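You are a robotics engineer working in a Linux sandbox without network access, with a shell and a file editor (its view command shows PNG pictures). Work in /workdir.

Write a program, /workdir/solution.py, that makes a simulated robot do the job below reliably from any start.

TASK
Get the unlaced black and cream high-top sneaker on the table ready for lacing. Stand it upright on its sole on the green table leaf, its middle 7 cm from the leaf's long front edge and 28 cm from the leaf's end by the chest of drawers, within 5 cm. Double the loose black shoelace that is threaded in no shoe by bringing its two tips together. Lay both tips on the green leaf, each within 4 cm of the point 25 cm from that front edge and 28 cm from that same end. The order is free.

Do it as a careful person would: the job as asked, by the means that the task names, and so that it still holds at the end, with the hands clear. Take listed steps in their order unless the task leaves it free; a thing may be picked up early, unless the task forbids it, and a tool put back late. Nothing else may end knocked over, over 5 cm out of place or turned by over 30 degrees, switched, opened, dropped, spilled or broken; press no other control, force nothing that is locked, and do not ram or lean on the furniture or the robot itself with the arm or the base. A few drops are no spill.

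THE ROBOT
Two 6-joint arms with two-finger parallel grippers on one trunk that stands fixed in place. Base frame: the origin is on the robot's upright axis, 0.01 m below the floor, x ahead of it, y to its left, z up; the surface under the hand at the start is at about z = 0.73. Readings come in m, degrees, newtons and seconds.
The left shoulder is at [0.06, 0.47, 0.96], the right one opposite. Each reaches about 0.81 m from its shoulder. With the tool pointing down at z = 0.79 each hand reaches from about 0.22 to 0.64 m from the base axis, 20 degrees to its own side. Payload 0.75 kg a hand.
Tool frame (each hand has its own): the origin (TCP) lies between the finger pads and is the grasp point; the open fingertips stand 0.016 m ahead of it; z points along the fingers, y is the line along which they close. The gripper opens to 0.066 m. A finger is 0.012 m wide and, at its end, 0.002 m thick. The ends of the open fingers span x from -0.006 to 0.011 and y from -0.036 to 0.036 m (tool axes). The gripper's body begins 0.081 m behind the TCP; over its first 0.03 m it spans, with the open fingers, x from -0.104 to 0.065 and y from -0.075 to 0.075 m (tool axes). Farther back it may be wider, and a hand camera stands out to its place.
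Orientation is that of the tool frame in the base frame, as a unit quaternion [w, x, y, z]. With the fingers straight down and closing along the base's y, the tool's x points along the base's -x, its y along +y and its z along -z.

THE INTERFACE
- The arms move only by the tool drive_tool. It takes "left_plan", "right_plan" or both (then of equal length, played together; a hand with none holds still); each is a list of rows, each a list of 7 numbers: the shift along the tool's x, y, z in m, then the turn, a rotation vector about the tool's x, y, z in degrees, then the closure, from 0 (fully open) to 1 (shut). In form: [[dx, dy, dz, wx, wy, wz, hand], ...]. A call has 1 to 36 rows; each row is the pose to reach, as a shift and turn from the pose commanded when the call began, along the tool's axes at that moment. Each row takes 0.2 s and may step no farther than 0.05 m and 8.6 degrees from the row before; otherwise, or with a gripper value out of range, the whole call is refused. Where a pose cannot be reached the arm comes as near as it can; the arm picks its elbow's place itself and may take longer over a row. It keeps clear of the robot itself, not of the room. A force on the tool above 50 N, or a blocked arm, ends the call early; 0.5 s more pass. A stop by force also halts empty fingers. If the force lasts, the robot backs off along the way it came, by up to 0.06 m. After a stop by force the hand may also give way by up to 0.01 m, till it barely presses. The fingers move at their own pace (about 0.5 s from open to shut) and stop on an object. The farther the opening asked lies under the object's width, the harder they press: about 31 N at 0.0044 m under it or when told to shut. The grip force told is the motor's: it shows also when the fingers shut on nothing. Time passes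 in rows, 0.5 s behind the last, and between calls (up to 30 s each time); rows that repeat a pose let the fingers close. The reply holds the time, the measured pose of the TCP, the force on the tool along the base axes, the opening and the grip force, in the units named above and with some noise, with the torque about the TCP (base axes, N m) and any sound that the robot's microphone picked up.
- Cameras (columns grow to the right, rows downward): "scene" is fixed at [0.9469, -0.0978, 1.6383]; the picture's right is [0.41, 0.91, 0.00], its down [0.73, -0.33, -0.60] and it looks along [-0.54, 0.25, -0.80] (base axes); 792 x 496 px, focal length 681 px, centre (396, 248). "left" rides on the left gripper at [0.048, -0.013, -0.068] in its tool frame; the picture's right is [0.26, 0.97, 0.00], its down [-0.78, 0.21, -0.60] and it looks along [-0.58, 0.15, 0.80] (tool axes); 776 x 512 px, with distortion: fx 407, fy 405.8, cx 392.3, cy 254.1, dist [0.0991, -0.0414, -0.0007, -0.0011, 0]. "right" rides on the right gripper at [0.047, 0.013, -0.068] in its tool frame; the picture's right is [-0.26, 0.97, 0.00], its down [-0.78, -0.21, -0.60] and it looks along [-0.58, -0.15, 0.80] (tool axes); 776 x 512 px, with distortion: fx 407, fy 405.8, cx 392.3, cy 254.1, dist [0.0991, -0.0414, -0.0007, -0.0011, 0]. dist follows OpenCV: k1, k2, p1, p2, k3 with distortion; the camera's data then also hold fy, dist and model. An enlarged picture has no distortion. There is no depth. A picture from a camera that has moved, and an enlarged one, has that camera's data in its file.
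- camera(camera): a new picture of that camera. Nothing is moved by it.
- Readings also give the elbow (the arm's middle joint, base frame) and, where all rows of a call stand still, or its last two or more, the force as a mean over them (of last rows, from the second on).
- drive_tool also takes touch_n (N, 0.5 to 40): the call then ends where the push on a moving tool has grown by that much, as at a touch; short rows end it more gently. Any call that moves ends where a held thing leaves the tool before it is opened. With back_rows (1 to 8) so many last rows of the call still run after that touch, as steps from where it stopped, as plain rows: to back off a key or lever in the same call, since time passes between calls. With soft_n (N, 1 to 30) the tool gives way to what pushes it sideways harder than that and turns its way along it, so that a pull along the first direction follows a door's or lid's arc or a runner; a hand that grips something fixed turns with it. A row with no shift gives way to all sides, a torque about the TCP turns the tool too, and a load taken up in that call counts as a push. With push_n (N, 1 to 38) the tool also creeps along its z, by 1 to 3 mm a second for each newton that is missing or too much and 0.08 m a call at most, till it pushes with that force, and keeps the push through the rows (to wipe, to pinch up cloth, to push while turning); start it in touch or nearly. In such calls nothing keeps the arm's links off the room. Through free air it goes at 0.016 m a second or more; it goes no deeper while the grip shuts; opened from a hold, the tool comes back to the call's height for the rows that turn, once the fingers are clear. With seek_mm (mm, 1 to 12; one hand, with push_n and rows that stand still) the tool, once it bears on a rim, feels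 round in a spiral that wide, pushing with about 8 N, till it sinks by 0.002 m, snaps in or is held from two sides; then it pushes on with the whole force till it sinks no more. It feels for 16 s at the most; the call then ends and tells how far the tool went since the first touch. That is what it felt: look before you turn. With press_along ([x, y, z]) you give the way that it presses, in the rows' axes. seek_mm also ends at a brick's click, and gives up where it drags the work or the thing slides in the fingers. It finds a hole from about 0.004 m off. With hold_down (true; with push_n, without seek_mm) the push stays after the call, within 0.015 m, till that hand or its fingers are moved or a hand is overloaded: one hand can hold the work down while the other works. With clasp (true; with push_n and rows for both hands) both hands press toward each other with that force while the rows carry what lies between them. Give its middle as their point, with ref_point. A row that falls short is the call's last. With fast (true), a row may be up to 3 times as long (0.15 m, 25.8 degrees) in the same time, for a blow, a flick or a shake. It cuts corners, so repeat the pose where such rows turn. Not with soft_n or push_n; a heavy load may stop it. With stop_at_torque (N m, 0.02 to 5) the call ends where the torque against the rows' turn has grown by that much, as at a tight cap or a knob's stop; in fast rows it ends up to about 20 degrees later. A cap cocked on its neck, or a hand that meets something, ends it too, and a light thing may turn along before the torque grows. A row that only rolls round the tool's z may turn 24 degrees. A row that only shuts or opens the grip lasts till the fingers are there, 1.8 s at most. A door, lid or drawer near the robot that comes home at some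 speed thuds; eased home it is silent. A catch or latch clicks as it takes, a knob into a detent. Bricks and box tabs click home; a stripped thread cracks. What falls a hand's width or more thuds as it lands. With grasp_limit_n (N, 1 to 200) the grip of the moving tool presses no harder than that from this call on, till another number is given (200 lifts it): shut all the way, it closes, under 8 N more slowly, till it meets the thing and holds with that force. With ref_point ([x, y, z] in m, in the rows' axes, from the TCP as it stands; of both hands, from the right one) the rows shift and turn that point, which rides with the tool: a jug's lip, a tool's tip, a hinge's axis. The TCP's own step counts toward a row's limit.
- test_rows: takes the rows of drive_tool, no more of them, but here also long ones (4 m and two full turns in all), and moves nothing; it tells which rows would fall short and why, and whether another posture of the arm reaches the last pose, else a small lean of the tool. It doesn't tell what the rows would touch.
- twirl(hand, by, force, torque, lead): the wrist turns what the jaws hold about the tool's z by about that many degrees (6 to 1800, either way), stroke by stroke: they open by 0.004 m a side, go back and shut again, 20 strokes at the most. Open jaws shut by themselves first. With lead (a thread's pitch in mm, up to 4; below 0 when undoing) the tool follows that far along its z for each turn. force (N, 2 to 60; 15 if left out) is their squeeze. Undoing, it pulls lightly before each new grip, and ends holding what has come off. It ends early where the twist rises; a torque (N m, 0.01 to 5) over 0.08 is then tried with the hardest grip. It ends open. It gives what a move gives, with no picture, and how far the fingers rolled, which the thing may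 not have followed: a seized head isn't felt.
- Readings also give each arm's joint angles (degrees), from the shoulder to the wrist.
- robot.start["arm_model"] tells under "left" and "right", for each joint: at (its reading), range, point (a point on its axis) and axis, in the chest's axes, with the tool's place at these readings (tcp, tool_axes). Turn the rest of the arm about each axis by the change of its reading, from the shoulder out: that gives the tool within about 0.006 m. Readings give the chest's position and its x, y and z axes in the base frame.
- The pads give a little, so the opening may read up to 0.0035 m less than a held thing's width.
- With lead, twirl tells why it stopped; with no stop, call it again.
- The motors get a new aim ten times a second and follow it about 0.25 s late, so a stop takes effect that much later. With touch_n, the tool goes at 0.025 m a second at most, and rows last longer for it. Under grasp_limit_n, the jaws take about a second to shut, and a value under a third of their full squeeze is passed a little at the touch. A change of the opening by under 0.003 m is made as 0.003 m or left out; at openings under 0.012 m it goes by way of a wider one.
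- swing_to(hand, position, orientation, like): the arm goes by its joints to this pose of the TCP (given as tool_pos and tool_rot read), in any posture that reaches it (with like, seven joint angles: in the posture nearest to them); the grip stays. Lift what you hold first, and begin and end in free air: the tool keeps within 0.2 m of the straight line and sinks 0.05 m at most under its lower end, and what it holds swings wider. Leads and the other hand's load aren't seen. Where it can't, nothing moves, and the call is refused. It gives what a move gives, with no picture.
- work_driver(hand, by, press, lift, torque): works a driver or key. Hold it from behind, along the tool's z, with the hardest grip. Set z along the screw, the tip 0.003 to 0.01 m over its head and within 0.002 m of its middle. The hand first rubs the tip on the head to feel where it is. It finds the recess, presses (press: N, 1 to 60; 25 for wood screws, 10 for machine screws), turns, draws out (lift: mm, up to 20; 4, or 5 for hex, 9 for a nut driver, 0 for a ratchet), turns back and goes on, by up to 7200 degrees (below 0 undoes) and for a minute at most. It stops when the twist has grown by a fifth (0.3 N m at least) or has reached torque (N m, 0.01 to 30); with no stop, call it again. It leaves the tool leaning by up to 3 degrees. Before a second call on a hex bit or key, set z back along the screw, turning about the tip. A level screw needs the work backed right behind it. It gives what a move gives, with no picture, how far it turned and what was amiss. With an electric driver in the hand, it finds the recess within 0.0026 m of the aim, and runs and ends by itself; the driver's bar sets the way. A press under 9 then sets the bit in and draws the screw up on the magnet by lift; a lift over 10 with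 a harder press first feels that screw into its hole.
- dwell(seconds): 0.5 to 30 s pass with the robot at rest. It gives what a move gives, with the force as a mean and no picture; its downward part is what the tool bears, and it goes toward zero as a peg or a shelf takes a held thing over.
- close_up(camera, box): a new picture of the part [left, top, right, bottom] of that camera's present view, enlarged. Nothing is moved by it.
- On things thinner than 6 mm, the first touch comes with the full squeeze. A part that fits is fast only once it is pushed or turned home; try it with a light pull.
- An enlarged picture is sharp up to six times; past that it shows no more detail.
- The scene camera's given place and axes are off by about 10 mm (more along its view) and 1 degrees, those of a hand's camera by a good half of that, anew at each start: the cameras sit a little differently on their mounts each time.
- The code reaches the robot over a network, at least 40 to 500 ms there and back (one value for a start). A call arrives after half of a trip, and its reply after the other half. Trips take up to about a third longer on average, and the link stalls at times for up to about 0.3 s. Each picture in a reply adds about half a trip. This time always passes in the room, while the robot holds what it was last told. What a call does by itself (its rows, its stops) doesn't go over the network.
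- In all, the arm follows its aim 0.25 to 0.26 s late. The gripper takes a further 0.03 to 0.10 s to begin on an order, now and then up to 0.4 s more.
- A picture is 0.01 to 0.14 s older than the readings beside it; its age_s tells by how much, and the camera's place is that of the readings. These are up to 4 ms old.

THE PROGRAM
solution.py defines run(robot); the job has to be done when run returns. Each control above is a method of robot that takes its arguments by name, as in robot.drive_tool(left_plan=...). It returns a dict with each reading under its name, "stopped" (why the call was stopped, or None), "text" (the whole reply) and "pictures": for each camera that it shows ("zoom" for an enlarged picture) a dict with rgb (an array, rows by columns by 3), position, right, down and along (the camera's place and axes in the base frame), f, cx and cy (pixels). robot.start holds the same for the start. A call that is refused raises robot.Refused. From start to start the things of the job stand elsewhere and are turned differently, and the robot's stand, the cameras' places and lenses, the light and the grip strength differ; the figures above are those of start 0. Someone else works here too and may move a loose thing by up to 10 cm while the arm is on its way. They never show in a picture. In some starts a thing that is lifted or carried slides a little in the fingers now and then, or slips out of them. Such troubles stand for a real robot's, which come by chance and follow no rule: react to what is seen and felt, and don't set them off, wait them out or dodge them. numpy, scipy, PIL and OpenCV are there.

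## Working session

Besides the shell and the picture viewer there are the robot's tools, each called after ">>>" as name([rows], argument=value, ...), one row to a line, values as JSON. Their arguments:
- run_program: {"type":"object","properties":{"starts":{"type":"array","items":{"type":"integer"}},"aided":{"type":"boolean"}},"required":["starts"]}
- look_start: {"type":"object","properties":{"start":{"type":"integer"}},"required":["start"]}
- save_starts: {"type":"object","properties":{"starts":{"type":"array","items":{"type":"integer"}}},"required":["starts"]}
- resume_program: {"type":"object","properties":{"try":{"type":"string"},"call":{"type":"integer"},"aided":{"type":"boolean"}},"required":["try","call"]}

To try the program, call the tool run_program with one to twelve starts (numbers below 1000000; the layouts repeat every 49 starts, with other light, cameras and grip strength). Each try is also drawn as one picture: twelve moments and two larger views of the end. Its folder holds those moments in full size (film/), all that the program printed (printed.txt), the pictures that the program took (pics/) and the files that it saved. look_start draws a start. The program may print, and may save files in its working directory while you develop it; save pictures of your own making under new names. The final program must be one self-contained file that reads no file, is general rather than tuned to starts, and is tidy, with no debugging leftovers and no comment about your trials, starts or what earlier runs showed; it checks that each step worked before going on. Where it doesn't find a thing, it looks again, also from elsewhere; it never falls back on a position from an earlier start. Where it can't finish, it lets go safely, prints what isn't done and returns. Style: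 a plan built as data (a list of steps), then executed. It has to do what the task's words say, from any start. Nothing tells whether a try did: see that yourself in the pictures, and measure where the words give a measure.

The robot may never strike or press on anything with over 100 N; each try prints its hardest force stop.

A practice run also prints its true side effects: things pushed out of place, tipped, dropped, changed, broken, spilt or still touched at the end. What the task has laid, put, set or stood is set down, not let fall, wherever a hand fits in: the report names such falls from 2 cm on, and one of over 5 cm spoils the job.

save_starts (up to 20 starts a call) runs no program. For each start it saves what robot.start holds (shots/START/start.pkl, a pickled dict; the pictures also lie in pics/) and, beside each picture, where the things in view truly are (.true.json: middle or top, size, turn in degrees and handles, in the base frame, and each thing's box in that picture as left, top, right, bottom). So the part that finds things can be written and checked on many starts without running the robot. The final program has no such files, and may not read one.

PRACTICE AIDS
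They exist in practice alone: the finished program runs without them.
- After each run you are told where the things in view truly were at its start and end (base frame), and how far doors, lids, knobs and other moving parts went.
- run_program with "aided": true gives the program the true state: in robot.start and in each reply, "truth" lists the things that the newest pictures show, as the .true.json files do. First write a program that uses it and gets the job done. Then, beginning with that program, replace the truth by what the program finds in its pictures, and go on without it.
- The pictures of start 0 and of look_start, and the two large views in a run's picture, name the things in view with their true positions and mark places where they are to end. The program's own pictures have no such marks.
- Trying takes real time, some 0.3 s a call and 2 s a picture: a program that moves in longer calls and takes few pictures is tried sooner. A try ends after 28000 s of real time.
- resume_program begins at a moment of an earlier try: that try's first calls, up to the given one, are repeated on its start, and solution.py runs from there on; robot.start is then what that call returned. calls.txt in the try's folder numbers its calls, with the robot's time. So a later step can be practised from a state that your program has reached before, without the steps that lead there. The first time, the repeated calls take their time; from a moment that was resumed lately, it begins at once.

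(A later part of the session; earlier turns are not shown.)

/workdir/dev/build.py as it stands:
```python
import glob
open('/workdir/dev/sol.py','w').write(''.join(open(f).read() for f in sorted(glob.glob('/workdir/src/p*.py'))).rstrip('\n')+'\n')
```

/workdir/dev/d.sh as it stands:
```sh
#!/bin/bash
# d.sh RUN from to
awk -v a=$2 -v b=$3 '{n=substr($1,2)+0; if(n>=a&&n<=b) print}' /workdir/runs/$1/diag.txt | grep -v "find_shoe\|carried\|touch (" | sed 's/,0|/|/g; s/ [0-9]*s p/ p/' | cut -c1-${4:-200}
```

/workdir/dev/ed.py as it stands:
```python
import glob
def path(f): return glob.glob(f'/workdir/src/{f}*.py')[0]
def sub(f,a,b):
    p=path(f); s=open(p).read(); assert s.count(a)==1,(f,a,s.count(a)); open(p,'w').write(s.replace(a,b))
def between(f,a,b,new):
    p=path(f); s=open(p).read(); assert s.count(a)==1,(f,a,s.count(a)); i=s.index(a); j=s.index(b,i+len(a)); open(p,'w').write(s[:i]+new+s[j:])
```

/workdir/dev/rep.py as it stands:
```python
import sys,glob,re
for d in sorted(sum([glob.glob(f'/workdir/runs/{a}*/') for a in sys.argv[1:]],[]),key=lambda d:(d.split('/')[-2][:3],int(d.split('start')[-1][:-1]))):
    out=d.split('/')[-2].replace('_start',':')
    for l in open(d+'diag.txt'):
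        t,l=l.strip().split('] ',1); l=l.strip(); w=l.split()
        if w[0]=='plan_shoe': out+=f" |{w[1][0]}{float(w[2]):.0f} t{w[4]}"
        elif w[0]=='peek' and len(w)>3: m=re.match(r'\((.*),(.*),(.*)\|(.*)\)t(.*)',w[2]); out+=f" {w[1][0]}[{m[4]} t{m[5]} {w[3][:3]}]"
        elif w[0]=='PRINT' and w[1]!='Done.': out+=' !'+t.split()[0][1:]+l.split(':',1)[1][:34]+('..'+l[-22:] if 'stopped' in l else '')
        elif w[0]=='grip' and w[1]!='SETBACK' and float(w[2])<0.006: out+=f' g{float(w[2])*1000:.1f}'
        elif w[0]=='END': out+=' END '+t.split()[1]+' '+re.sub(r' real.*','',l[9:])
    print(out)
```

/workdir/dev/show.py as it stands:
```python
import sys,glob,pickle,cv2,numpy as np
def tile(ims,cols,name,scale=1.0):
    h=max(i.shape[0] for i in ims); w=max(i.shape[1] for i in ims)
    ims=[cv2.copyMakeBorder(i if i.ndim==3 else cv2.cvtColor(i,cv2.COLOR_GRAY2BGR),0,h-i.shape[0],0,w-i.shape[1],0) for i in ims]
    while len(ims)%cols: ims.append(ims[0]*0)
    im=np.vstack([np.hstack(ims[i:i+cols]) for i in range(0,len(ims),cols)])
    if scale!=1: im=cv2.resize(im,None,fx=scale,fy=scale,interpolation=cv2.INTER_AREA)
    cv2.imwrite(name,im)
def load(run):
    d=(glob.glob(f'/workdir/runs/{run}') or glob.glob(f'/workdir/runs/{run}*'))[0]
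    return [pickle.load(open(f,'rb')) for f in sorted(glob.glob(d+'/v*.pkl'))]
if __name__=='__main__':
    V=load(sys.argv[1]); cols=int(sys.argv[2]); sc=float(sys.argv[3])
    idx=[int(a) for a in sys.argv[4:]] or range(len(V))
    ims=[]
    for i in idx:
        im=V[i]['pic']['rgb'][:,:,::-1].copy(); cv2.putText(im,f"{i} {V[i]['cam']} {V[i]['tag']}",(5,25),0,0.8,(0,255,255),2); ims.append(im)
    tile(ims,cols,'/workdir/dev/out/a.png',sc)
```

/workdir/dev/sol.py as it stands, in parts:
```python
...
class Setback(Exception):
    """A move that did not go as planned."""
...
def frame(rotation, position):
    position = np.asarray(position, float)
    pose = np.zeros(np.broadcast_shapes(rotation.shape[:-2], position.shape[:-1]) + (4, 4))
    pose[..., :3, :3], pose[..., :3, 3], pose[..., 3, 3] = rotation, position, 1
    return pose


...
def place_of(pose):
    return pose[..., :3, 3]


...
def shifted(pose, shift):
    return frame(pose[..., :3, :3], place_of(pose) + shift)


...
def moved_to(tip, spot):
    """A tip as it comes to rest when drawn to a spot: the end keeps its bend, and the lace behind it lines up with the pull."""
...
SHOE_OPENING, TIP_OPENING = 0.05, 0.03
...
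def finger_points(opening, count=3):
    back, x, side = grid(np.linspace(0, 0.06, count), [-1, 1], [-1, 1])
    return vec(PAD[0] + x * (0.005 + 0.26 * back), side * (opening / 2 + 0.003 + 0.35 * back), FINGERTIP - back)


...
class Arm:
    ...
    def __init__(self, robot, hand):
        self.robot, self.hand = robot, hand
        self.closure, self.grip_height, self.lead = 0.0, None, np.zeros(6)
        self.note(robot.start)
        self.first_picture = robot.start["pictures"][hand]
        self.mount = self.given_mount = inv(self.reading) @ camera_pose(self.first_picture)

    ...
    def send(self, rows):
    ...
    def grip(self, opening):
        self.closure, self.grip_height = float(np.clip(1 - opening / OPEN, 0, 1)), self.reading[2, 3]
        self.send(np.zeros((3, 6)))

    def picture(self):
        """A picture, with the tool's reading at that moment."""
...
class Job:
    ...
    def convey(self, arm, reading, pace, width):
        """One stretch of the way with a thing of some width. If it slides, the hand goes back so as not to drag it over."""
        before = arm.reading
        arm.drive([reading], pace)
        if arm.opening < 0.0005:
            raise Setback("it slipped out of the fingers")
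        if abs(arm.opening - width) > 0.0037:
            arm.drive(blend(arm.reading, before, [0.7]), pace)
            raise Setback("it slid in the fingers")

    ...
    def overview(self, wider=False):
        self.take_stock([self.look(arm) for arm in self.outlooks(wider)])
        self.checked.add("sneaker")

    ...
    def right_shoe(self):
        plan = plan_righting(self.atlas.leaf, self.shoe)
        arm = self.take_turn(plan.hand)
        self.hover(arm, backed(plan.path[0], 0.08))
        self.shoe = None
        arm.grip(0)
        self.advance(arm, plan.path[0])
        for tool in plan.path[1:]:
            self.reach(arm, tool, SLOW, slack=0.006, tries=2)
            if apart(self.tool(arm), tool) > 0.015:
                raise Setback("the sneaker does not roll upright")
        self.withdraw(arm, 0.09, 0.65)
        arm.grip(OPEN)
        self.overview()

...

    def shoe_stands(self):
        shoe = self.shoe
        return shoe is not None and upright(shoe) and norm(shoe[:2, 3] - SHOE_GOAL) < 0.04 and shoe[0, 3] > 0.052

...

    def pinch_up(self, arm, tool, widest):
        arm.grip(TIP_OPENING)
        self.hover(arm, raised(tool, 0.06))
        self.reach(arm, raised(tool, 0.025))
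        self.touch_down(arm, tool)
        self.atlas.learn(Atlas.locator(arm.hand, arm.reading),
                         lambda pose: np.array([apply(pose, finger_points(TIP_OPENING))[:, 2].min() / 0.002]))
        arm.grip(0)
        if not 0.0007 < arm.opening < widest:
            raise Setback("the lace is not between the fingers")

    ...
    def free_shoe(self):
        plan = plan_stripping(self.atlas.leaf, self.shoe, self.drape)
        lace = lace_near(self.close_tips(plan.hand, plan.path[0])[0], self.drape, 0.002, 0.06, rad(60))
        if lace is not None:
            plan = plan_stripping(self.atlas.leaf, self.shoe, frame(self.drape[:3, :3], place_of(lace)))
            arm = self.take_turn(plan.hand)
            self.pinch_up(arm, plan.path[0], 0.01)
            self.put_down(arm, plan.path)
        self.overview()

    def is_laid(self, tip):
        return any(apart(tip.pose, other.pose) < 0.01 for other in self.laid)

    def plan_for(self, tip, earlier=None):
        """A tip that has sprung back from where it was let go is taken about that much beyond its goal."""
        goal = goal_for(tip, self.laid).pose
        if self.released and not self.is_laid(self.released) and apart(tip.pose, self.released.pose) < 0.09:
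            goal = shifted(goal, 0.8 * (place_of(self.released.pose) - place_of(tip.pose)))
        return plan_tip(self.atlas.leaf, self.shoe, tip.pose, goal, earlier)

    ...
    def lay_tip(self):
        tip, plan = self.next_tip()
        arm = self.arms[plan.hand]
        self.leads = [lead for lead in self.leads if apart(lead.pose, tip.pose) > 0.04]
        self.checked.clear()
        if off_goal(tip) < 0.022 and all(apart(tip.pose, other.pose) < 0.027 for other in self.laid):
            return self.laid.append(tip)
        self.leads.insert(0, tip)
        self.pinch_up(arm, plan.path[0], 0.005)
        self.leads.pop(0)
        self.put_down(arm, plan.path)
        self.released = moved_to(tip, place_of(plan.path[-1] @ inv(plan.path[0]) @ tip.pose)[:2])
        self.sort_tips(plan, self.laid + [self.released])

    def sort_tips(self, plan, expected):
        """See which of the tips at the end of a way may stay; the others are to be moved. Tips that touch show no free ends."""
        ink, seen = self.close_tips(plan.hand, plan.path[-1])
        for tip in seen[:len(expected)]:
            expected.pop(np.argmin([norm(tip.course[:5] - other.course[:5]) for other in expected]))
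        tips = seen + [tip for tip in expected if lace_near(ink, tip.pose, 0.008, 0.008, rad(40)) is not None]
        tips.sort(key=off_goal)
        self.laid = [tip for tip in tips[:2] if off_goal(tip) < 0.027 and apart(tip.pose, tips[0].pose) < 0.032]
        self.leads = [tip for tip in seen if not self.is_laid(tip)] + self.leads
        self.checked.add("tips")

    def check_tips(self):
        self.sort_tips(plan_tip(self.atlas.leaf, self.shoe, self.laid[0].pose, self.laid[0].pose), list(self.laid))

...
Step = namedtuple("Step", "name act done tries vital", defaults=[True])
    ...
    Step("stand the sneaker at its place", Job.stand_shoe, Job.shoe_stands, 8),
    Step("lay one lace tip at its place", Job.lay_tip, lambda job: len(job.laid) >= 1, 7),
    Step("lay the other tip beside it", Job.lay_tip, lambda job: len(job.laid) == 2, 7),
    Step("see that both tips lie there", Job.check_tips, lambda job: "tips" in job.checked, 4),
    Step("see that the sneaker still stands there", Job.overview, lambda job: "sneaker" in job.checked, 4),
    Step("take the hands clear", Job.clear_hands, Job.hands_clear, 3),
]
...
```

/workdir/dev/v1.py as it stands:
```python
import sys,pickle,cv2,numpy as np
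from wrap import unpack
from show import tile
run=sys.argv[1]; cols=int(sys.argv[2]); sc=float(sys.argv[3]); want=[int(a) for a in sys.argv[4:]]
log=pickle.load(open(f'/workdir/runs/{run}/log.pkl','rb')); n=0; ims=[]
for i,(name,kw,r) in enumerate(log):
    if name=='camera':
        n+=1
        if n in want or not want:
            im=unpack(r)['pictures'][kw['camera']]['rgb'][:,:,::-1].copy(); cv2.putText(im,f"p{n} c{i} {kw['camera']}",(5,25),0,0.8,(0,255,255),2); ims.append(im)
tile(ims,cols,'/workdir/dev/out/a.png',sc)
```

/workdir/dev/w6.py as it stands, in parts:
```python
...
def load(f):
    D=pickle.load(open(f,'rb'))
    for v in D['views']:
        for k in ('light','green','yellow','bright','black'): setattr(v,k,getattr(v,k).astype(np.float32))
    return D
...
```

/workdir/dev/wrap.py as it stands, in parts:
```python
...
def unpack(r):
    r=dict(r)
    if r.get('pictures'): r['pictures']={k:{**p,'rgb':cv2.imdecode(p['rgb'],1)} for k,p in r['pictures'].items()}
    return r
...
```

```bash
cd /workdir/dev; export OMP_NUM_THREADS=1; python3 rep.py 041 | sed 's/[pfc]\[[^]]*\] //g' | cut -c1-260; cat > w9.py <<'E'
import cv2,glob,sys,numpy as np,pickle
from wrap import unpack
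ims=[]
for f in sorted(glob.glob(f'/workdir/runs/{sys.argv[1]}*/log.pkl')):
    L=pickle.load(open(f,'rb'))
    im=cv2.resize(unpack(L[-1][2])['pictures']['scene']['rgb'][100:,150:700],(385,277),interpolation=cv2.INTER_AREA); cv2.putText(im,f.split('start')[1][:-8],(4,18),0,0.6,(255,255,0),2); ims.append(im)
ims+=[0*ims[0]]*(-len(ims)%4)
cv2.imwrite('out/a.png',np.vstack([np.hstack(ims[i:i+4]) for i in range(0,len(ims),4)])[...,::-1])
E
python3 w9.py 041
```

```text
041:27 g0.0 !28 the lace is not between the finge g0.0 !44 the lace is not between the finge g0.0 !61 the lace is not between the finge |l6 t19 |r2 t5 g1.4 g1.8 g1.8 END 541s (62,277,76|97)t0 tips (240,299,2|-59) (250,292,2|61)
041:40 !18 the lace is out of reach !20 the lace is out of reach !22 the lace is out of reach |r7 t13 |l3 t8 g1.8 g1.5 END 385s (64,279,75|-94)t0 tips (261,290,1|127) (243,289,1|-125)
041:88520 |r8 t24 |l1 t8 g1.6 g1.4 g1.8 END 387s (91,284,76|-84)t0 tips (250,299,2|-132) (241,276,2|180)
041:93471 g0.0 !27 the lace is not between the finge g0.0 !41 the lace is not between the finge g2.8 |r8 t19 |l3 t13 g1.8 g1.7 END 463s (94,276,76|86)t0 tips (253,294,4|-44) (264,272,2|-171)
041:102927 g0.0 !28 the lace is not between the finge g0.0 !44 the lace is not between the finge g0.0 !59 the lace is not between the finge |l6 t19 |r3 t8 g1.6 g1.6 g1.6 END 550s (84,278,76|90)t0 tips (267,293,2|-56) (245,296,2|78)
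041:107828 g0.0 !27 the lace is not between the finge g0.0 !41 the lace is not between the finge g0.0 !55 the lace is not between the finge |r8 t19 |l3 t24 g1.8 g1.8 g1.4 g0.0 !282 the lace is not between the finge g0.0 !298 the lace is not between the finge g
041:112740 !18 the lace is out of reach !20 the lace is out of reach !22 the lace is out of reach |r7 t13 |l5 t13 !85 it slid in the fingers |l10 t30 |r3 t8 g1.9 g1.6 |r1 t8 END 717s (62,274,75|93)t0 tips (250,300,1|127) (253,277,2|-102)
```

View /workdir/dev/out/a.png

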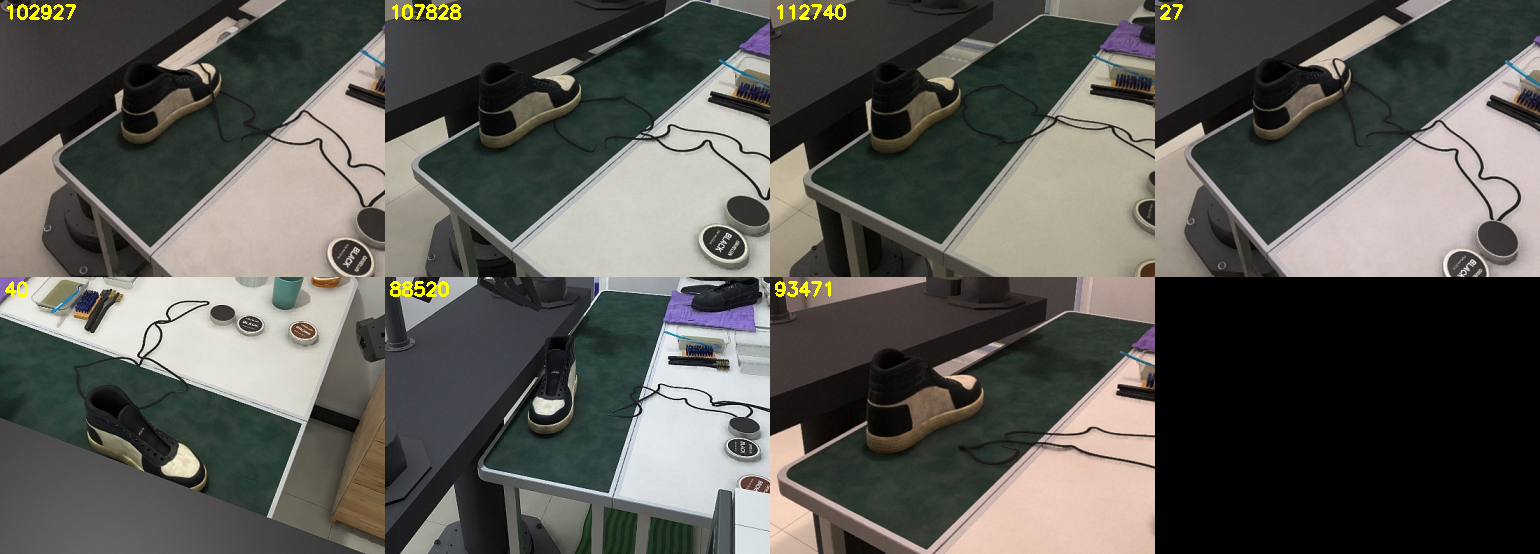

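```bash
cd /workdir/dev; export OMP_NUM_THREADS=1; for r in 27 107828; do grep -h "touch\|grip\|plan_tip" ../runs/041_start$r/diag.txt | head -8 | cut -c1-110; awk '$1>=18 && $1<=27' ../runs/041_start$r/moves.txt; done; python3 - <<'E'
import cv2,numpy as np,pickle
from wrap import unpack
rows=[]
for s in (27,107828,40):
    L=pickle.load(open(f'/workdir/runs/041_start{s}/log.pkl','rb'))
    P=[unpack(r)['pictures'][kw['camera']]['rgb'] for n,kw,r in L if n=='camera']
    rows.append(np.vstack([cv2.resize(i,(500,330),interpolation=cv2.INTER_AREA) for i in P[4:6]]))
cv2.imwrite('out/a.png',np.hstack(rows)[...,::-1])
E
```

```text
[14 31s p4] plan_tip right 6.6 (304,106,18|-162) 24 -> (361,-84,16|-139) 42
[18 50s p5] plan_tip right 6.4 (305,102,18|-162) 24 -> (360,-85,16|-139) 42
[27 65s p5] touch (306,103,18|-162) aim (305,102,18|-162) [-10.  -8.  14.]
[28 66s p5] grip right 0.0 (308,99,18|-162) [-7. -8. 12.]
[31 73s p5] plan_tip right 6.5 (304,106,18|-162) 24 -> (361,-84,16|-139) 42
[33 77s p6] plan_tip right 6.5 (308,103,18|-162) 24 -> (365,-84,17|-158) 36
[43 93s p6] touch (309,104,18|-163) aim (308,103,18|-162) [-10.  -9.  15.]
[44 95s p6] grip right 0.0 (312,99,18|-163) [-6. -9. 14.]
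20 r err [-2.  1. -0.] F 7 z 78 elb 76 o30.0 travel
21 r err [-0. -2.  2.] F 14 z 45 elb 76 o30.0 reach
22 r err [0. 4. 1.] F 16 z 34 elb 76 o30.0 touch_down
23 r err [ 0. -2. -1.] F 7 z 23 elb 77 o30.0 touch_down
24 r err [1. 1. 0.] F 17 z 19 elb 76 o30.0 touch_down
25 r err [1. 1. 4.] F 16 z 18 elb 76 o30.4 touch_down
26 r err [1. 1. 5.] F 17 z 18 elb 76 o30.7 touch_down
[14 30s p4] plan_tip left 6.4 (296,214,17|163) 40 -> (246,467,16|-167) 0
[17 45s p5] plan_tip left 13.2 (305,183,17|175) 42 -> (246,467,16|-167) 0
[26 61s p5] touch (306,181,26|174) aim (305,183,17|175) [-3. -0. 15.]
[27 63s p5] grip left 0.0 (309,187,19|174) [-4.  3. 14.]
[30 68s p5] plan_tip left 6.4 (296,214,17|163) 40 -> (246,467,16|-167) 0
[32 74s p6] plan_tip left 7.8 (297,201,17|169) 41 -> (243,467,17|-167) 6
[40 89s p6] touch (298,199,22|168) aim (297,201,17|169) [-1.  4.  9.]
[41 91s p6] grip left 0.0 (300,201,20|169) [ 6. -7.  5.]
19 l err [ 1.  1. -1.] F 11 z 75 elb 45 o29.9 travel
20 l err [-0. -0.  1.] F 26 z 43 elb 44 o29.9 reach
21 l err [ 1. -0.  0.] F 20 z 31 elb 44 o29.9 touch_down
22 l err [ 1. -2.  4.] F 26 z 26 elb 43 o30.2 touch_down
23 l err [ 1. -2.  6.] F 18 z 26 elb 43 o30.2 touch_down
24 l err [ 1. -2.  6.] F 13 z 26 elb 43 o29.9 touch_down
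25 l err [ 1. -2.  5.] F 17 z 26 elb 43 o30.2 touch_down
```

View /workdir/dev/out/a.png

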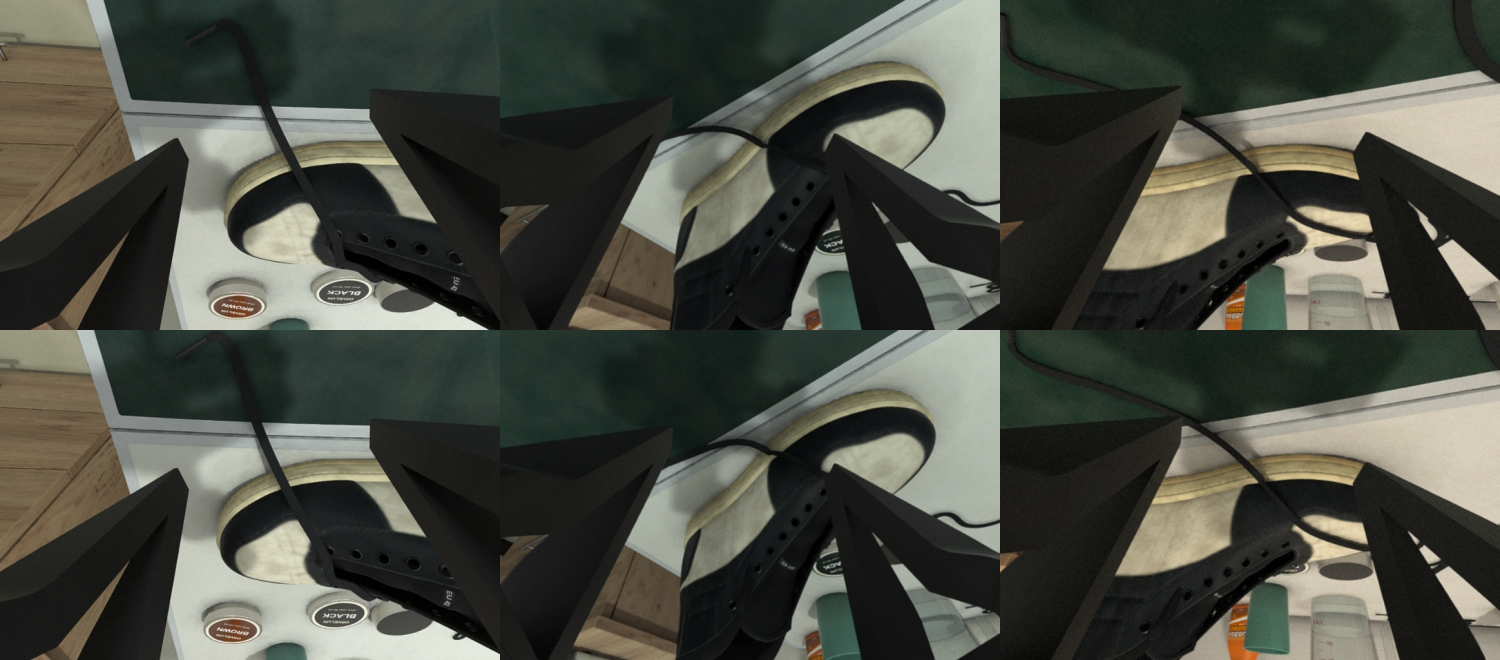

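```bash
cd /workdir/dev; export OMP_NUM_THREADS=1; PYTHONPATH=. python3 - <<'E'
from ed import *
sub('p6','''    def pinch_up(self, arm, tool, widest):
        arm.grip(TIP_OPENING)''','''    def pinch_up(self, arm, tool, opening):
        arm.grip(opening)''')
sub('p6','finger_points(TIP_OPENING))[:, 2]','finger_points(opening))[:, 2]')
sub('p6','''        arm.grip(0)
        if not 0.0007 < arm.opening < widest:
            raise Setback("the lace is not between the fingers")
''','''        arm.grip(0)
''')
sub('p6','''        self.pinch_up(arm, plan.path[0], 0.005)
''','''        self.pinch_up(arm, plan.path[0], TIP_OPENING)
        if not 0.0007 < arm.opening < 0.005:
            raise Setback("the aglet is not between the fingers")
''')
sub('p6','self.pinch_up(arm, plan.path[0], 0.01)','self.pinch_up(arm, plan.path[0], 0.05)')
sub('p6','frame(self.drape[:3, :3], place_of(lace)))','shifted(self.drape, 0.4 * (place_of(lace) - place_of(self.drape))))')
sub('p6','if arm.opening < 0.0005:','if arm.opening < min(0.0005, arm.grip_width - 0.0007):')
sub('p5','self.closure, self.grip_height, self.lead = 0.0, None, np.zeros(6)','self.closure, self.grip_height, self.grip_width, self.lead = 0.0, None, None, np.zeros(6)')
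sub('p5','''        self.send(np.zeros((3, 6)))
''','''        self.send(np.zeros((3, 6)))
        self.grip_width = self.opening
''')
E
python3 build.py; ./d.sh 041_start107828 130 420 170 | grep -v "plan_tip\|peek\| tips "; ./d.sh 041_start112740 70 400 170 | grep -v "plan_tip\| tips "
```

```text
[151 p19] stock shoe (68,272|96) true (71,270,79|96)t1 leads (253,472|-50)1.3 (172,274|64)0.7 true (254,473,2|-50)t4 (174,275,2|66)t3
[165 p20] grip left 0.0018 (256,469,17|127) [-12.   9.  18.]
[189 p21] sorted goal (250,289|-64) laid (260,297|-32) leads (171,275|67) (172,274|64)
[202 p22] grip left 0.0018 (175,280,16|-116) [-10.  14.  12.]
[228 p23] sorted goal (246,280|62) laid (241,264|-124) leads (305,277|64) (172,298|-74) (156,281|-93) (162,310|-122)
[241 p24] grip left 0.0014 (308,282,18|70) [ 7. -7. 10.]
[266 p25] sorted goal (258,272|-142) laid leads (200,301|-70) (186,332|-84) (172,298|-74) (156,281|-93) (162,310|-122)
[282 p28] grip left 0.0 (266,293,36|122) [ 13. -10.  17.]
[282 p28] PRINT lay one lace tip at its place: the lace is not between the fingers
[298 p29] grip left 0.0 (265,293,17|124) [ 20. -15.  14.]
[298 p29] PRINT lay one lace tip at its place: the lace is not between the fingers
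[321 p33] grip left 0.0 (265,297,17|136) [-3. -0. 10.]
[321 p33] PRINT lay the other tip beside it: the lace is not between the fingers
[335 p36] drive SETBACK the left hand was stopped: stopped in row 5 (left hand): the force on 
[335 p36] PRINT lay the other tip beside it: the left hand was stopped: stopped in row 5 (left hand): the force on the tool pa
[348 p39] sorted goal (266,284|105) laid (250,279|111) (261,298|-54) leads (170,265|-92) (172,298|-74) (156,281|-93) (162,310|-122)
[358 p43] stock shoe (158,254|89) true (160,253,79|89)t1 leads (262,297|-52)2.6 true (263,299,2|-52)t4 (252,280,2|111)t2
[358 p43] plan_shoe right 2.7 (155,129,124|-1) 8 -> (86,145,124|1) 8
[371 p45] grip right 0.0223 (158,130,123|-1) [-0.  1.  6.]
[409 p49] stock shoe (74,272|88) true (76,272,77|90)t2 leads (260,300|-53)2.8 (243,257|20)0.2 true (263,299,2|-52)t4 (252,280,2|110)t1
[412 p50] sorted goal (266,284|105) laid (251,277|110) (262,298|-55) leads (260,300|-53) (243,257|20)
[414 p50] PRINT Done.
[81 p15] grip left 0.0118 (215,321,120|113) [-16.  17.   0.]
[81 p15]    peek pinch (139,384,78|119)t0 o11.8
[85 p15] carry SETBACK it slid in the fingers
[85 p15] PRINT stand the sneaker at its place: it slid in the fingers
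[104 p19] stock shoe (148,371|119) true (147,369,77|117)t2 leads (232,381|26)0.6 true (230,381,1|28)t4
[104 p19] plan_shoe left 9.7 (159,287,124|-74) 30 -> (47,201,124|-103) 30
[116 p21] grip left 0.017 (160,286,124|-73) [-12.  16.   2.]
[116 p21]    peek pinch (146,368,77|116)t1 o17.0
[150 p25] stock shoe (102,256|75) true (103,257,77|75)t1 leads (231,381|27)1.5 true (230,381,1|28)t4
[150 p25] plan_shoe right 2.9 (68,135,124|-15) 8 -> (69,155,124|-3) 8
[163 p27] grip right 0.0232 (65,139,122|-17) [4. 5. 8.]
[163 p27]    peek pinch (95,253,77|73)t1 o23.2
[201 p31] stock shoe (70,276|86) true (72,276,76|87)t1 leads (232,382|27)1.1 (160,299|-161)0.8 true (230,381,1|28)t4 (161,300,1|-161)t3
[215 p32] grip left 0.0019 (228,380,18|29) [-16.  14.  13.]
[239 p33] sorted goal (250,289|157) laid (250,295|133) leads (160,299|-161)
[252 p34] grip left 0.0016 (169,304,19|36) [-13.  16.  12.]
[275 p35] sorted goal (254,288|-113) laid (252,285|-107) (250,295|133) leads
[286 p39] stock shoe (107,255|66) true (109,257,76|67)t1 leads (253,285|-107)1.5 true (250,300,1|129)t2 (252,284,3|-102)t12
[286 p39] plan_shoe right 1.3 (59,140,124|156) 8 -> (69,145,124|-177) 8
[298 p41] grip right 0.0212 (64,139,124|157) [-3. -4.  9.]
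[298 p41]    peek pinch (112,247,77|66)t1 o21.2
[335 p45] stock shoe (60,274|92) true (62,274,75|93)t0 leads (254,279|-101)1.4 true (250,300,1|127)t1 (253,277,2|-102)t10
[339 p46] sorted goal (254,288|-113) laid (254,279|-101) (250,295|133) leads (254,279|-101)
[341 p46] PRINT Done.
```

```bash
cd /workdir/dev; export OMP_NUM_THREADS=1; ./d.sh 041_start107828 189 272 210 | grep -v "peek"; python3 v1.py 041_start107828 3 0.6 23 24 25
```

```text
[189 p21]   tips (260,297|-32)0.88/31 (171,275|67)0.72/11 true (261,298,2|-34)t4 (174,275,2|66)t3
[189 p21] sorted goal (250,289|-64) laid (260,297|-32) leads (171,275|67) (172,274|64)
[189 p21] plan_tip left 4.4 (176,281,15|-110) 25 -> (308,293,16|-117) 6
[192 p22]   tips (171,276|65)0.76/12 true (261,298,2|-34)t4 (174,275,2|66)t3
[192 p22] plan_tip left 4.9 (174,283,15|-115) 24 -> (309,293,16|-118) 6
[202 p22] grip left 0.0018 (175,280,16|-116) [-10.  14.  12.]
[228 p23]   tips (305,277|64)0.58/5 (241,264|-124)0.42/50 (172,298|-74)0.31/26 (156,281|-93)0.29/12 (162,310|-122)0.25/50 true (267,302,2|-42)t4 (311,287,2|71)t3
[228 p23] sorted goal (246,280|62) laid (241,264|-124) leads (305,277|64) (172,298|-74) (156,281|-93) (162,310|-122)
[228 p23] plan_tip left 1.1 (304,277,18|79) 16 -> (267,272,17|114) 6
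[231 p24]   tips (308,284|70)0.92/13 true (267,302,2|-42)t4 (311,287,2|71)t3
[231 p24] plan_tip left 0.7 (308,284,18|70) 16 -> (263,282,16|-142) 6
[241 p24] grip left 0.0014 (308,282,18|70) [ 7. -7. 10.]
[266 p25]   tips (200,301|-70)0.30/26 (186,332|-84)0.26/20 true (269,303,2|-41)t4 (263,302,2|128)t3
[266 p25] sorted goal (258,272|-142) laid leads (200,301|-70) (186,332|-84) (172,298|-74) (156,281|-93) (162,310|-122)
[266 p25] plan_tip left 2.5 (203,299,16|109) 11 -> (297,272,17|147) 12
[269 p26]   tips (269,301|-41)0.68/29 (260,299|125)0.74/50 (231,328|-92)0.56/15 (216,160|88)0.62/21 (229,349|90)0.41/50 true (269,303,2|-41)t4 (262,301,2|123)t4
[269 p26] plan_tip left 5.2 (231,333,16|-92) 0 -> (272,257,16|-88) 12
[269 p26] plan_tip left 0.2 (231,333,16|-92) 0 -> (272,257,16|-88) 12
[272 p27]   tips (267,303|-50)0.52/13 (304,283|90)0.30/5 (222,311|75)0.25/12 (260,300|123)0.78/28 (125,267|75)0.24/8 true (269,303,2|-41)t4 (262,301,2|123)t4
[272 p27] plan_tip left 5.0 (263,296,16|123) 0 -> (251,268,17|118) 6
[272 p27] plan_tip left 0.0 (263,296,16|123) 0 -> (251,268,17|118) 6
```

View /workdir/dev/out/a.png

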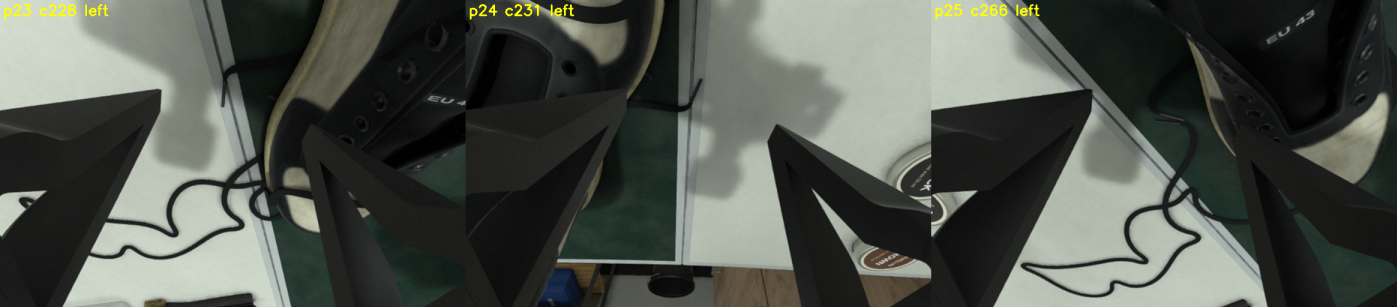

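```bash
cd /workdir/dev; export OMP_NUM_THREADS=1; PYTHONPATH=. python3 - <<'E'
from ed import *
sub('p6','if self.released and not self.is_laid(self.released) and apart','if self.released and apart')
sub('p6','''        self.released = moved_to(tip, place_of(plan.path[-1] @ inv(plan.path[0]) @ tip.pose)[:2])
        self.sort_tips(plan, self.laid + [self.released])
''','''        expected = self.laid + [moved_to(tip, place_of(plan.path[-1] @ inv(plan.path[0]) @ tip.pose)[:2])]
        self.sort_tips(plan, expected)
        self.released = expected[-1] if len(self.laid) < len(expected) else None
''')
sub('p6','''        for tip in seen[:len(expected)]:
            expected.pop(np.argmin([norm(tip.course[:5] - other.course[:5]) for other in expected]))
        tips = seen + [tip for tip in expected if''','''        unseen = list(expected)
        for tip in seen[:len(expected)]:
            unseen.pop(np.argmin([norm(tip.course[:5] - other.course[:5]) for other in unseen]))
        tips = seen + [tip for tip in unseen if''')
sub('p6','self.laid[0].pose), list(self.laid))','self.laid[0].pose), self.laid)')
sub('p6','''    def shoe_stands(self):''','''    def check_stand(self):
        nearest = self.leads[:1]
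        self.overview()
        self.leads = nearest + self.leads

    def shoe_stands(self):''')
sub('p6','''    Step("see that the sneaker still stands there", Job.overview, lambda job: "sneaker" in job.checked, 4),
''','')
sub('p6','''    Step("lay one lace tip at''','''    Step("see that the lace has not dragged it off", Job.check_stand, lambda job: "sneaker" in job.checked, 16),
    Step("lay one lace tip at''')
E
python3 build.py; grep -n -A9 "^PLAN" sol.py
```

```text
1522:PLAN = [
1523-    Step("find the green leaf", Job.survey, lambda job: job.atlas is not None, 2),
1524-    Step("draw the lace off the sneaker", Job.free_shoe, lambda job: job.drape is None or bool(job.laid), 3, vital=False),
1525-    Step("stand the sneaker at its place", Job.stand_shoe, Job.shoe_stands, 8),
1526-    Step("see that the lace has not dragged it off", Job.check_stand, lambda job: "sneaker" in job.checked, 16),
1527-    Step("lay one lace tip at its place", Job.lay_tip, lambda job: len(job.laid) >= 1, 7),
1528-    Step("lay the other tip beside it", Job.lay_tip, lambda job: len(job.laid) == 2, 7),
1529-    Step("see that both tips lie there", Job.check_tips, lambda job: "tips" in job.checked, 4),
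1530-    Step("take the hands clear", Job.clear_hands, Job.hands_clear, 3),
1531-]
```

>>> run_program(starts=[102927,107828,112740,117627,122528,127440], aided=true)

```text
start 102927: the program ran to its end; ended at 543 s after 265 calls; force stops 0; side effects: none; picture: runs/042_start102927/film.png
truly, at the start (base frame, m): high-top sneaker middle [0.54, -0.025, 0.799], turned -74.0 degrees; table front leaf top [0.351, 0.378, 0.723], turned -93.0 degrees; lace tip middle [0.422, -0.173, 0.725], turned -68.0 degrees; left-foot high-top tongue middle [0.541, -0.029, 0.812], turned to -0.6 degrees (shut -14.0, open 5.0); brass wire brush middle [0.632, 0.384, 0.737], turned 8.0 degrees; brass wire brush middle [0.635, 0.365, 0.728], turned 5.0 degrees; scrubbing brush middle [0.633, 0.426, 0.741], turned 6.0 degrees; steel wire brush middle [0.635, 0.4, 0.728], turned 7.0 degrees; toothbrush middle [0.613, 0.474, 0.762], turned 7.0 degrees; shoelace middle [0.625, 0.126, 0.734]; plastic tub middle [0.64, 0.511, 0.746], turned -89.0 degrees; shoe wax tin middle [0.741, 0.061, 0.732], turned -83.0 degrees; plastic tub middle [0.818, 0.397, 0.746], turned -88.0 degrees
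truly, at the end (base frame, m): high-top sneaker middle [0.255, 0.062, 0.799], turned 91.0 degrees; table front leaf top [0.351, 0.378, 0.723], turned -93.0 degrees; lace tip middle [0.433, 0.071, 0.725], turned -62.0 degrees; lace tip middle [0.437, 0.05, 0.725], turned -167.0 degrees
truly, parts that move: left-foot high-top tongue turns from -14 (shut) to 5 (open) degrees: -0.6 at the start, -1.4 to -0.6 on the way, -1.4 at the end
Done.

start 107828: the program ran to its end; ended at 1499 s after 590 calls; force stops 1, the hardest at 50 N; side effects: none; picture: runs/042_start107828/film.png
truly, at the start (base frame, m): high-top sneaker middle [0.561, -0.023, 0.796], turned 108.0 degrees; table front leaf top [0.294, 0.339, 0.72], turned -85.0 degrees; lace tip middle [0.405, 0.226, 0.722], turned -45.0 degrees; lace tip middle [0.496, -0.179, 0.722], turned 10.0 degrees; left-foot high-top tongue middle [0.559, -0.019, 0.809], turned to -0.6 degrees (shut -14.0, open 5.0); brass wire brush middle [0.571, 0.385, 0.734], turned 16.0 degrees; shoelace middle [0.63, 0.147, 0.729]; brass wire brush middle [0.577, 0.367, 0.725], turned 13.0 degrees; steel wire brush middle [0.572, 0.401, 0.725], turned 15.0 degrees; scrubbing brush middle [0.567, 0.427, 0.738], turned 14.0 degrees; toothbrush middle [0.54, 0.472, 0.759], turned 15.0 degrees; plastic tub middle [0.561, 0.512, 0.743], turned -81.0 degrees; shoe wax tin middle [0.725, 0.081, 0.729], turned -75.0 degrees
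truly, at the end (base frame, m): high-top sneaker middle [0.273, 0.012, 0.799], turned 91.0 degrees; table front leaf top [0.294, 0.339, 0.72], turned -85.0 degrees; lace tip middle [0.428, 0.042, 0.722], turned -41.0 degrees
truly, parts that move: left-foot high-top tongue turns from -14 (shut) to 5 (open) degrees: -0.6 at the start, -2.2 to 0.1 on the way, 0 at the end; small spray bottle trigger turns from 0 (shut) to 20 (open) degrees: -0 at the start, -0 to -0 on the way, -0 at the end
draw the lace off the sneaker: the left hand was stopped: st
lay the other tip beside it: no further lace tip is to be se
lay the other tip beside it: no further lace tip is to be se
lay the other tip beside it: no further lace tip is to be se
lay the other tip beside it: no further lace tip is to be se
lay the other tip beside it: no further lace tip is to be se
lay the other tip beside it: no further lace tip is to be se
lay the other tip beside it: no further lace tip is to be se
Not done: lay the other tip beside it

start 112740: the program ran to its end; ended at 1288 s after 480 calls; force stops 0; side effects: none; picture: runs/042_start112740/film.png
truly, at the start (base frame, m): high-top sneaker middle [0.589, -0.099, 0.795], turned 88.0 degrees; table front leaf top [0.372, 0.313, 0.72], turned -93.0 degrees; lace tip middle [0.441, 0.093, 0.721], turned 25.0 degrees; lace tip middle [0.409, -0.165, 0.721], turned 130.0 degrees; left-foot high-top tongue middle [0.59, -0.095, 0.808], turned to -0.6 degrees (shut -14.0, open 5.0); shoelace middle [0.645, 0.063, 0.728]; tin lid middle [0.753, -0.087, 0.725], turned -93.0 degrees; tin lid middle [0.77, -0.225, 0.734], turned -113.0 degrees
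truly, at the end (base frame, m): high-top sneaker middle [0.293, -0.008, 0.797], turned 78.0 degrees; table front leaf top [0.372, 0.313, 0.72], turned -93.0 degrees; lace tip middle [0.452, 0.009, 0.721], turned 128.0 degrees
truly, parts that move: left-foot high-top tongue turns from -14 (shut) to 5 (open) degrees: -0.6 at the start, -2 to -0.3 on the way, -0.3 at the end
lay the other tip beside it: no further lace tip is to be se
lay the other tip beside it: no further lace tip is to be se
lay the other tip beside it: no further lace tip is to be se
lay the other tip beside it: no further lace tip is to be se
lay the other tip beside it: no further lace tip is to be se
lay the other tip beside it: no further lace tip is to be se
lay the other tip beside it: no further lace tip is to be se
Not done: lay the other tip beside it

start 117627: the program ran to its end; ended at 448 s after 263 calls; force stops 0; side effects: none; picture: runs/042_start117627/film.png
truly, at the start (base frame, m): high-top sneaker middle [0.54, -0.025, 0.799], turned -74.0 degrees; table front leaf top [0.351, 0.378, 0.723], turned -93.0 degrees; lace tip middle [0.425, 0.328, 0.725], turned -73.0 degrees; brass wire brush middle [0.632, 0.384, 0.737], turned 8.0 degrees; brass wire brush middle [0.635, 0.365, 0.728], turned 5.0 degrees; scrubbing brush middle [0.634, 0.426, 0.741], turned 6.0 degrees; shoe dryer door middle [0.632, -0.635, 0.891], turned to 0.0 degrees (shut 0.0, open 110.0); steel wire brush middle [0.635, 0.4, 0.728], turned 7.0 degrees; toothbrush middle [0.613, 0.474, 0.762], turned 7.0 degrees; dryer start button middle [0.631, -0.807, 0.896], slid to -0.0 (shut 0.0, open 0.004); shoelace middle [0.625, 0.127, 0.734]; plastic tub middle [0.641, 0.511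, 0.746], turned -89.0 degrees; left-foot high-top tongue middle [0.541, -0.029, 0.812], turned to -0.6 degrees (shut -14.0, open 5.0); plastic tub middle [0.818, 0.397, 0.746], turned -88.0 degrees; shoe wax tin middle [0.741, 0.061, 0.732], turned -83.0 degrees
truly, at the end (base frame, m): high-top sneaker middle [0.255, 0.065, 0.799], turned 87.0 degrees; table front leaf top [0.351, 0.378, 0.723], turned -93.0 degrees; lace tip middle [0.442, 0.079, 0.725], turned -43.0 degrees; lace tip middle [0.439, 0.05, 0.725], turned -166.0 degrees
truly, parts that move: shoe dryer door turns from 0 (shut) to 110 (open) degrees: 0 at the start, 0 to 0 on the way, 0 at the end; dryer start button slides from 0 (shut) to 4 (open) mm: -0 at the start, -0 to -0 on the way, -0 at the end; left-foot high-top tongue turns from -14 (shut) to 5 (open) degrees: -0.6 at the start, -1.9 to -0.6 on the way, -1.9 at the end
Done.

start 122528: the program ran to its end; ended at 637 s after 310 calls; force stops 0; side effects: none; picture: runs/042_start122528/film.png
truly, at the start (base frame, m): high-top sneaker middle [0.561, -0.023, 0.796], turned 108.0 degrees; table front leaf top [0.294, 0.339, 0.72], turned -85.0 degrees; lace tip middle [0.409, 0.231, 0.722], turned -31.0 degrees; lace tip middle [0.496, -0.179, 0.722], turned 11.0 degrees; left-foot high-top tongue middle [0.559, -0.019, 0.809], turned to -0.6 degrees (shut -14.0, open 5.0); shoelace middle [0.63, 0.147, 0.729]; tin lid middle [0.729, -0.002, 0.726], turned -85.0 degrees; tin lid middle [0.766, -0.136, 0.735], turned -105.0 degrees; shoe wax tin middle [0.766, -0.136, 0.729], turned -105.0 degrees
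truly, at the end (base frame, m): high-top sneaker middle [0.253, 0.006, 0.796], turned -84.0 degrees; lace tip middle [0.432, 0.036, 0.722], turned -46.0 degrees; lace tip middle [0.423, 0.022, 0.724], turned 137.0 degrees
truly, parts that move: left-foot high-top tongue turns from -14 (shut) to 5 (open) degrees: -0.6 at the start, -2.6 to -0.6 on the way, -2.6 at the end; small spray bottle trigger turns from 0 (shut) to 20 (open) degrees: -0 at the start, -0 to -0 on the way, -0 at the end
Done.

start 127440: the program ran to its end; ended at 896 s after 423 calls; force stops 1, the hardest at 50 N; side effects: none; picture: runs/042_start127440/film.png
truly, at the start (base frame, m): high-top sneaker middle [0.589, -0.099, 0.795], turned 88.0 degrees; table front leaf top [0.372, 0.313, 0.72], turned -93.0 degrees; lace tip middle [0.441, 0.093, 0.721], turned 24.0 degrees; lace tip middle [0.408, -0.166, 0.721], turned 132.0 degrees; left-foot high-top tongue middle [0.59, -0.095, 0.808], turned to -0.6 degrees (shut -14.0, open 5.0); shoelace middle [0.645, 0.063, 0.728]
truly, at the end (base frame, m): high-top sneaker middle [0.275, -0.018, 0.795], turned 82.0 degrees; table front leaf top [0.372, 0.313, 0.72], turned -93.0 degrees; lace tip middle [0.457, 0.005, 0.721], turned 139.0 degrees; lace tip middle [0.466, -0.019, 0.721], turned 117.0 degrees
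truly, parts that move: left-foot high-top tongue turns from -14 (shut) to 5 (open) degrees: -0.6 at the start, -2.6 to -0.6 on the way, -2.6 at the end
lay the other tip beside it: the left hand was stopped: stop
Done.
```

```bash
cd /workdir/dev; export OMP_NUM_THREADS=1; python3 rep.py 042 | sed 's/[pfc]\[[^]]*\] //g' | cut -c1-260; python3 w9.py 042
```

```text
042:102927 g0.0 |l6 t19 |r3 t8 g1.3 g1.6 END 542s (71,277,76|94)t0 tips (248,295,2|-59) (253,274,2|-164)
042:107828 !28 the left hand was stopped: stoppe.. the force on the tool g0.0 |r8 t19 |l6 t13 g1.4 !280 no further lace tip is to be seen !318 no further lace tip is to be seen !374 no further lace tip is to be seen !422 no further lace tip is to be seen !474 
042:112740 g0.2 |r7 t13 |l3 t24 g1.8 !247 no further lace tip is to be seen !280 no further lace tip is to be seen !326 no further lace tip is to be seen !359 no further lace tip is to be seen !399 no further lace tip is to be seen !432 no further lace tip is 
042:117627 g0.0 |l6 t19 |r3 t5 g1.6 g1.6 END 448s (71,280,76|90)t0 tips (257,304,2|-40) (255,275,2|-163)
042:122528 g0.0 g0.9 |r8 t19 |l3 t5 g1.7 g1.7 END 637s (80,269,76|-89)t0 tips (261,284,2|-51) (251,270,4|132)
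042:127440 g0.0 |r7 t13 |l3 t19 g1.9 g1.6 !306 the left hand was stopped: stoppe..e force on the tool pa g1.6 g1.9 END 895s (70,262,75|85)t0 tips (251,294,1|142) (261,271,1|120)
```

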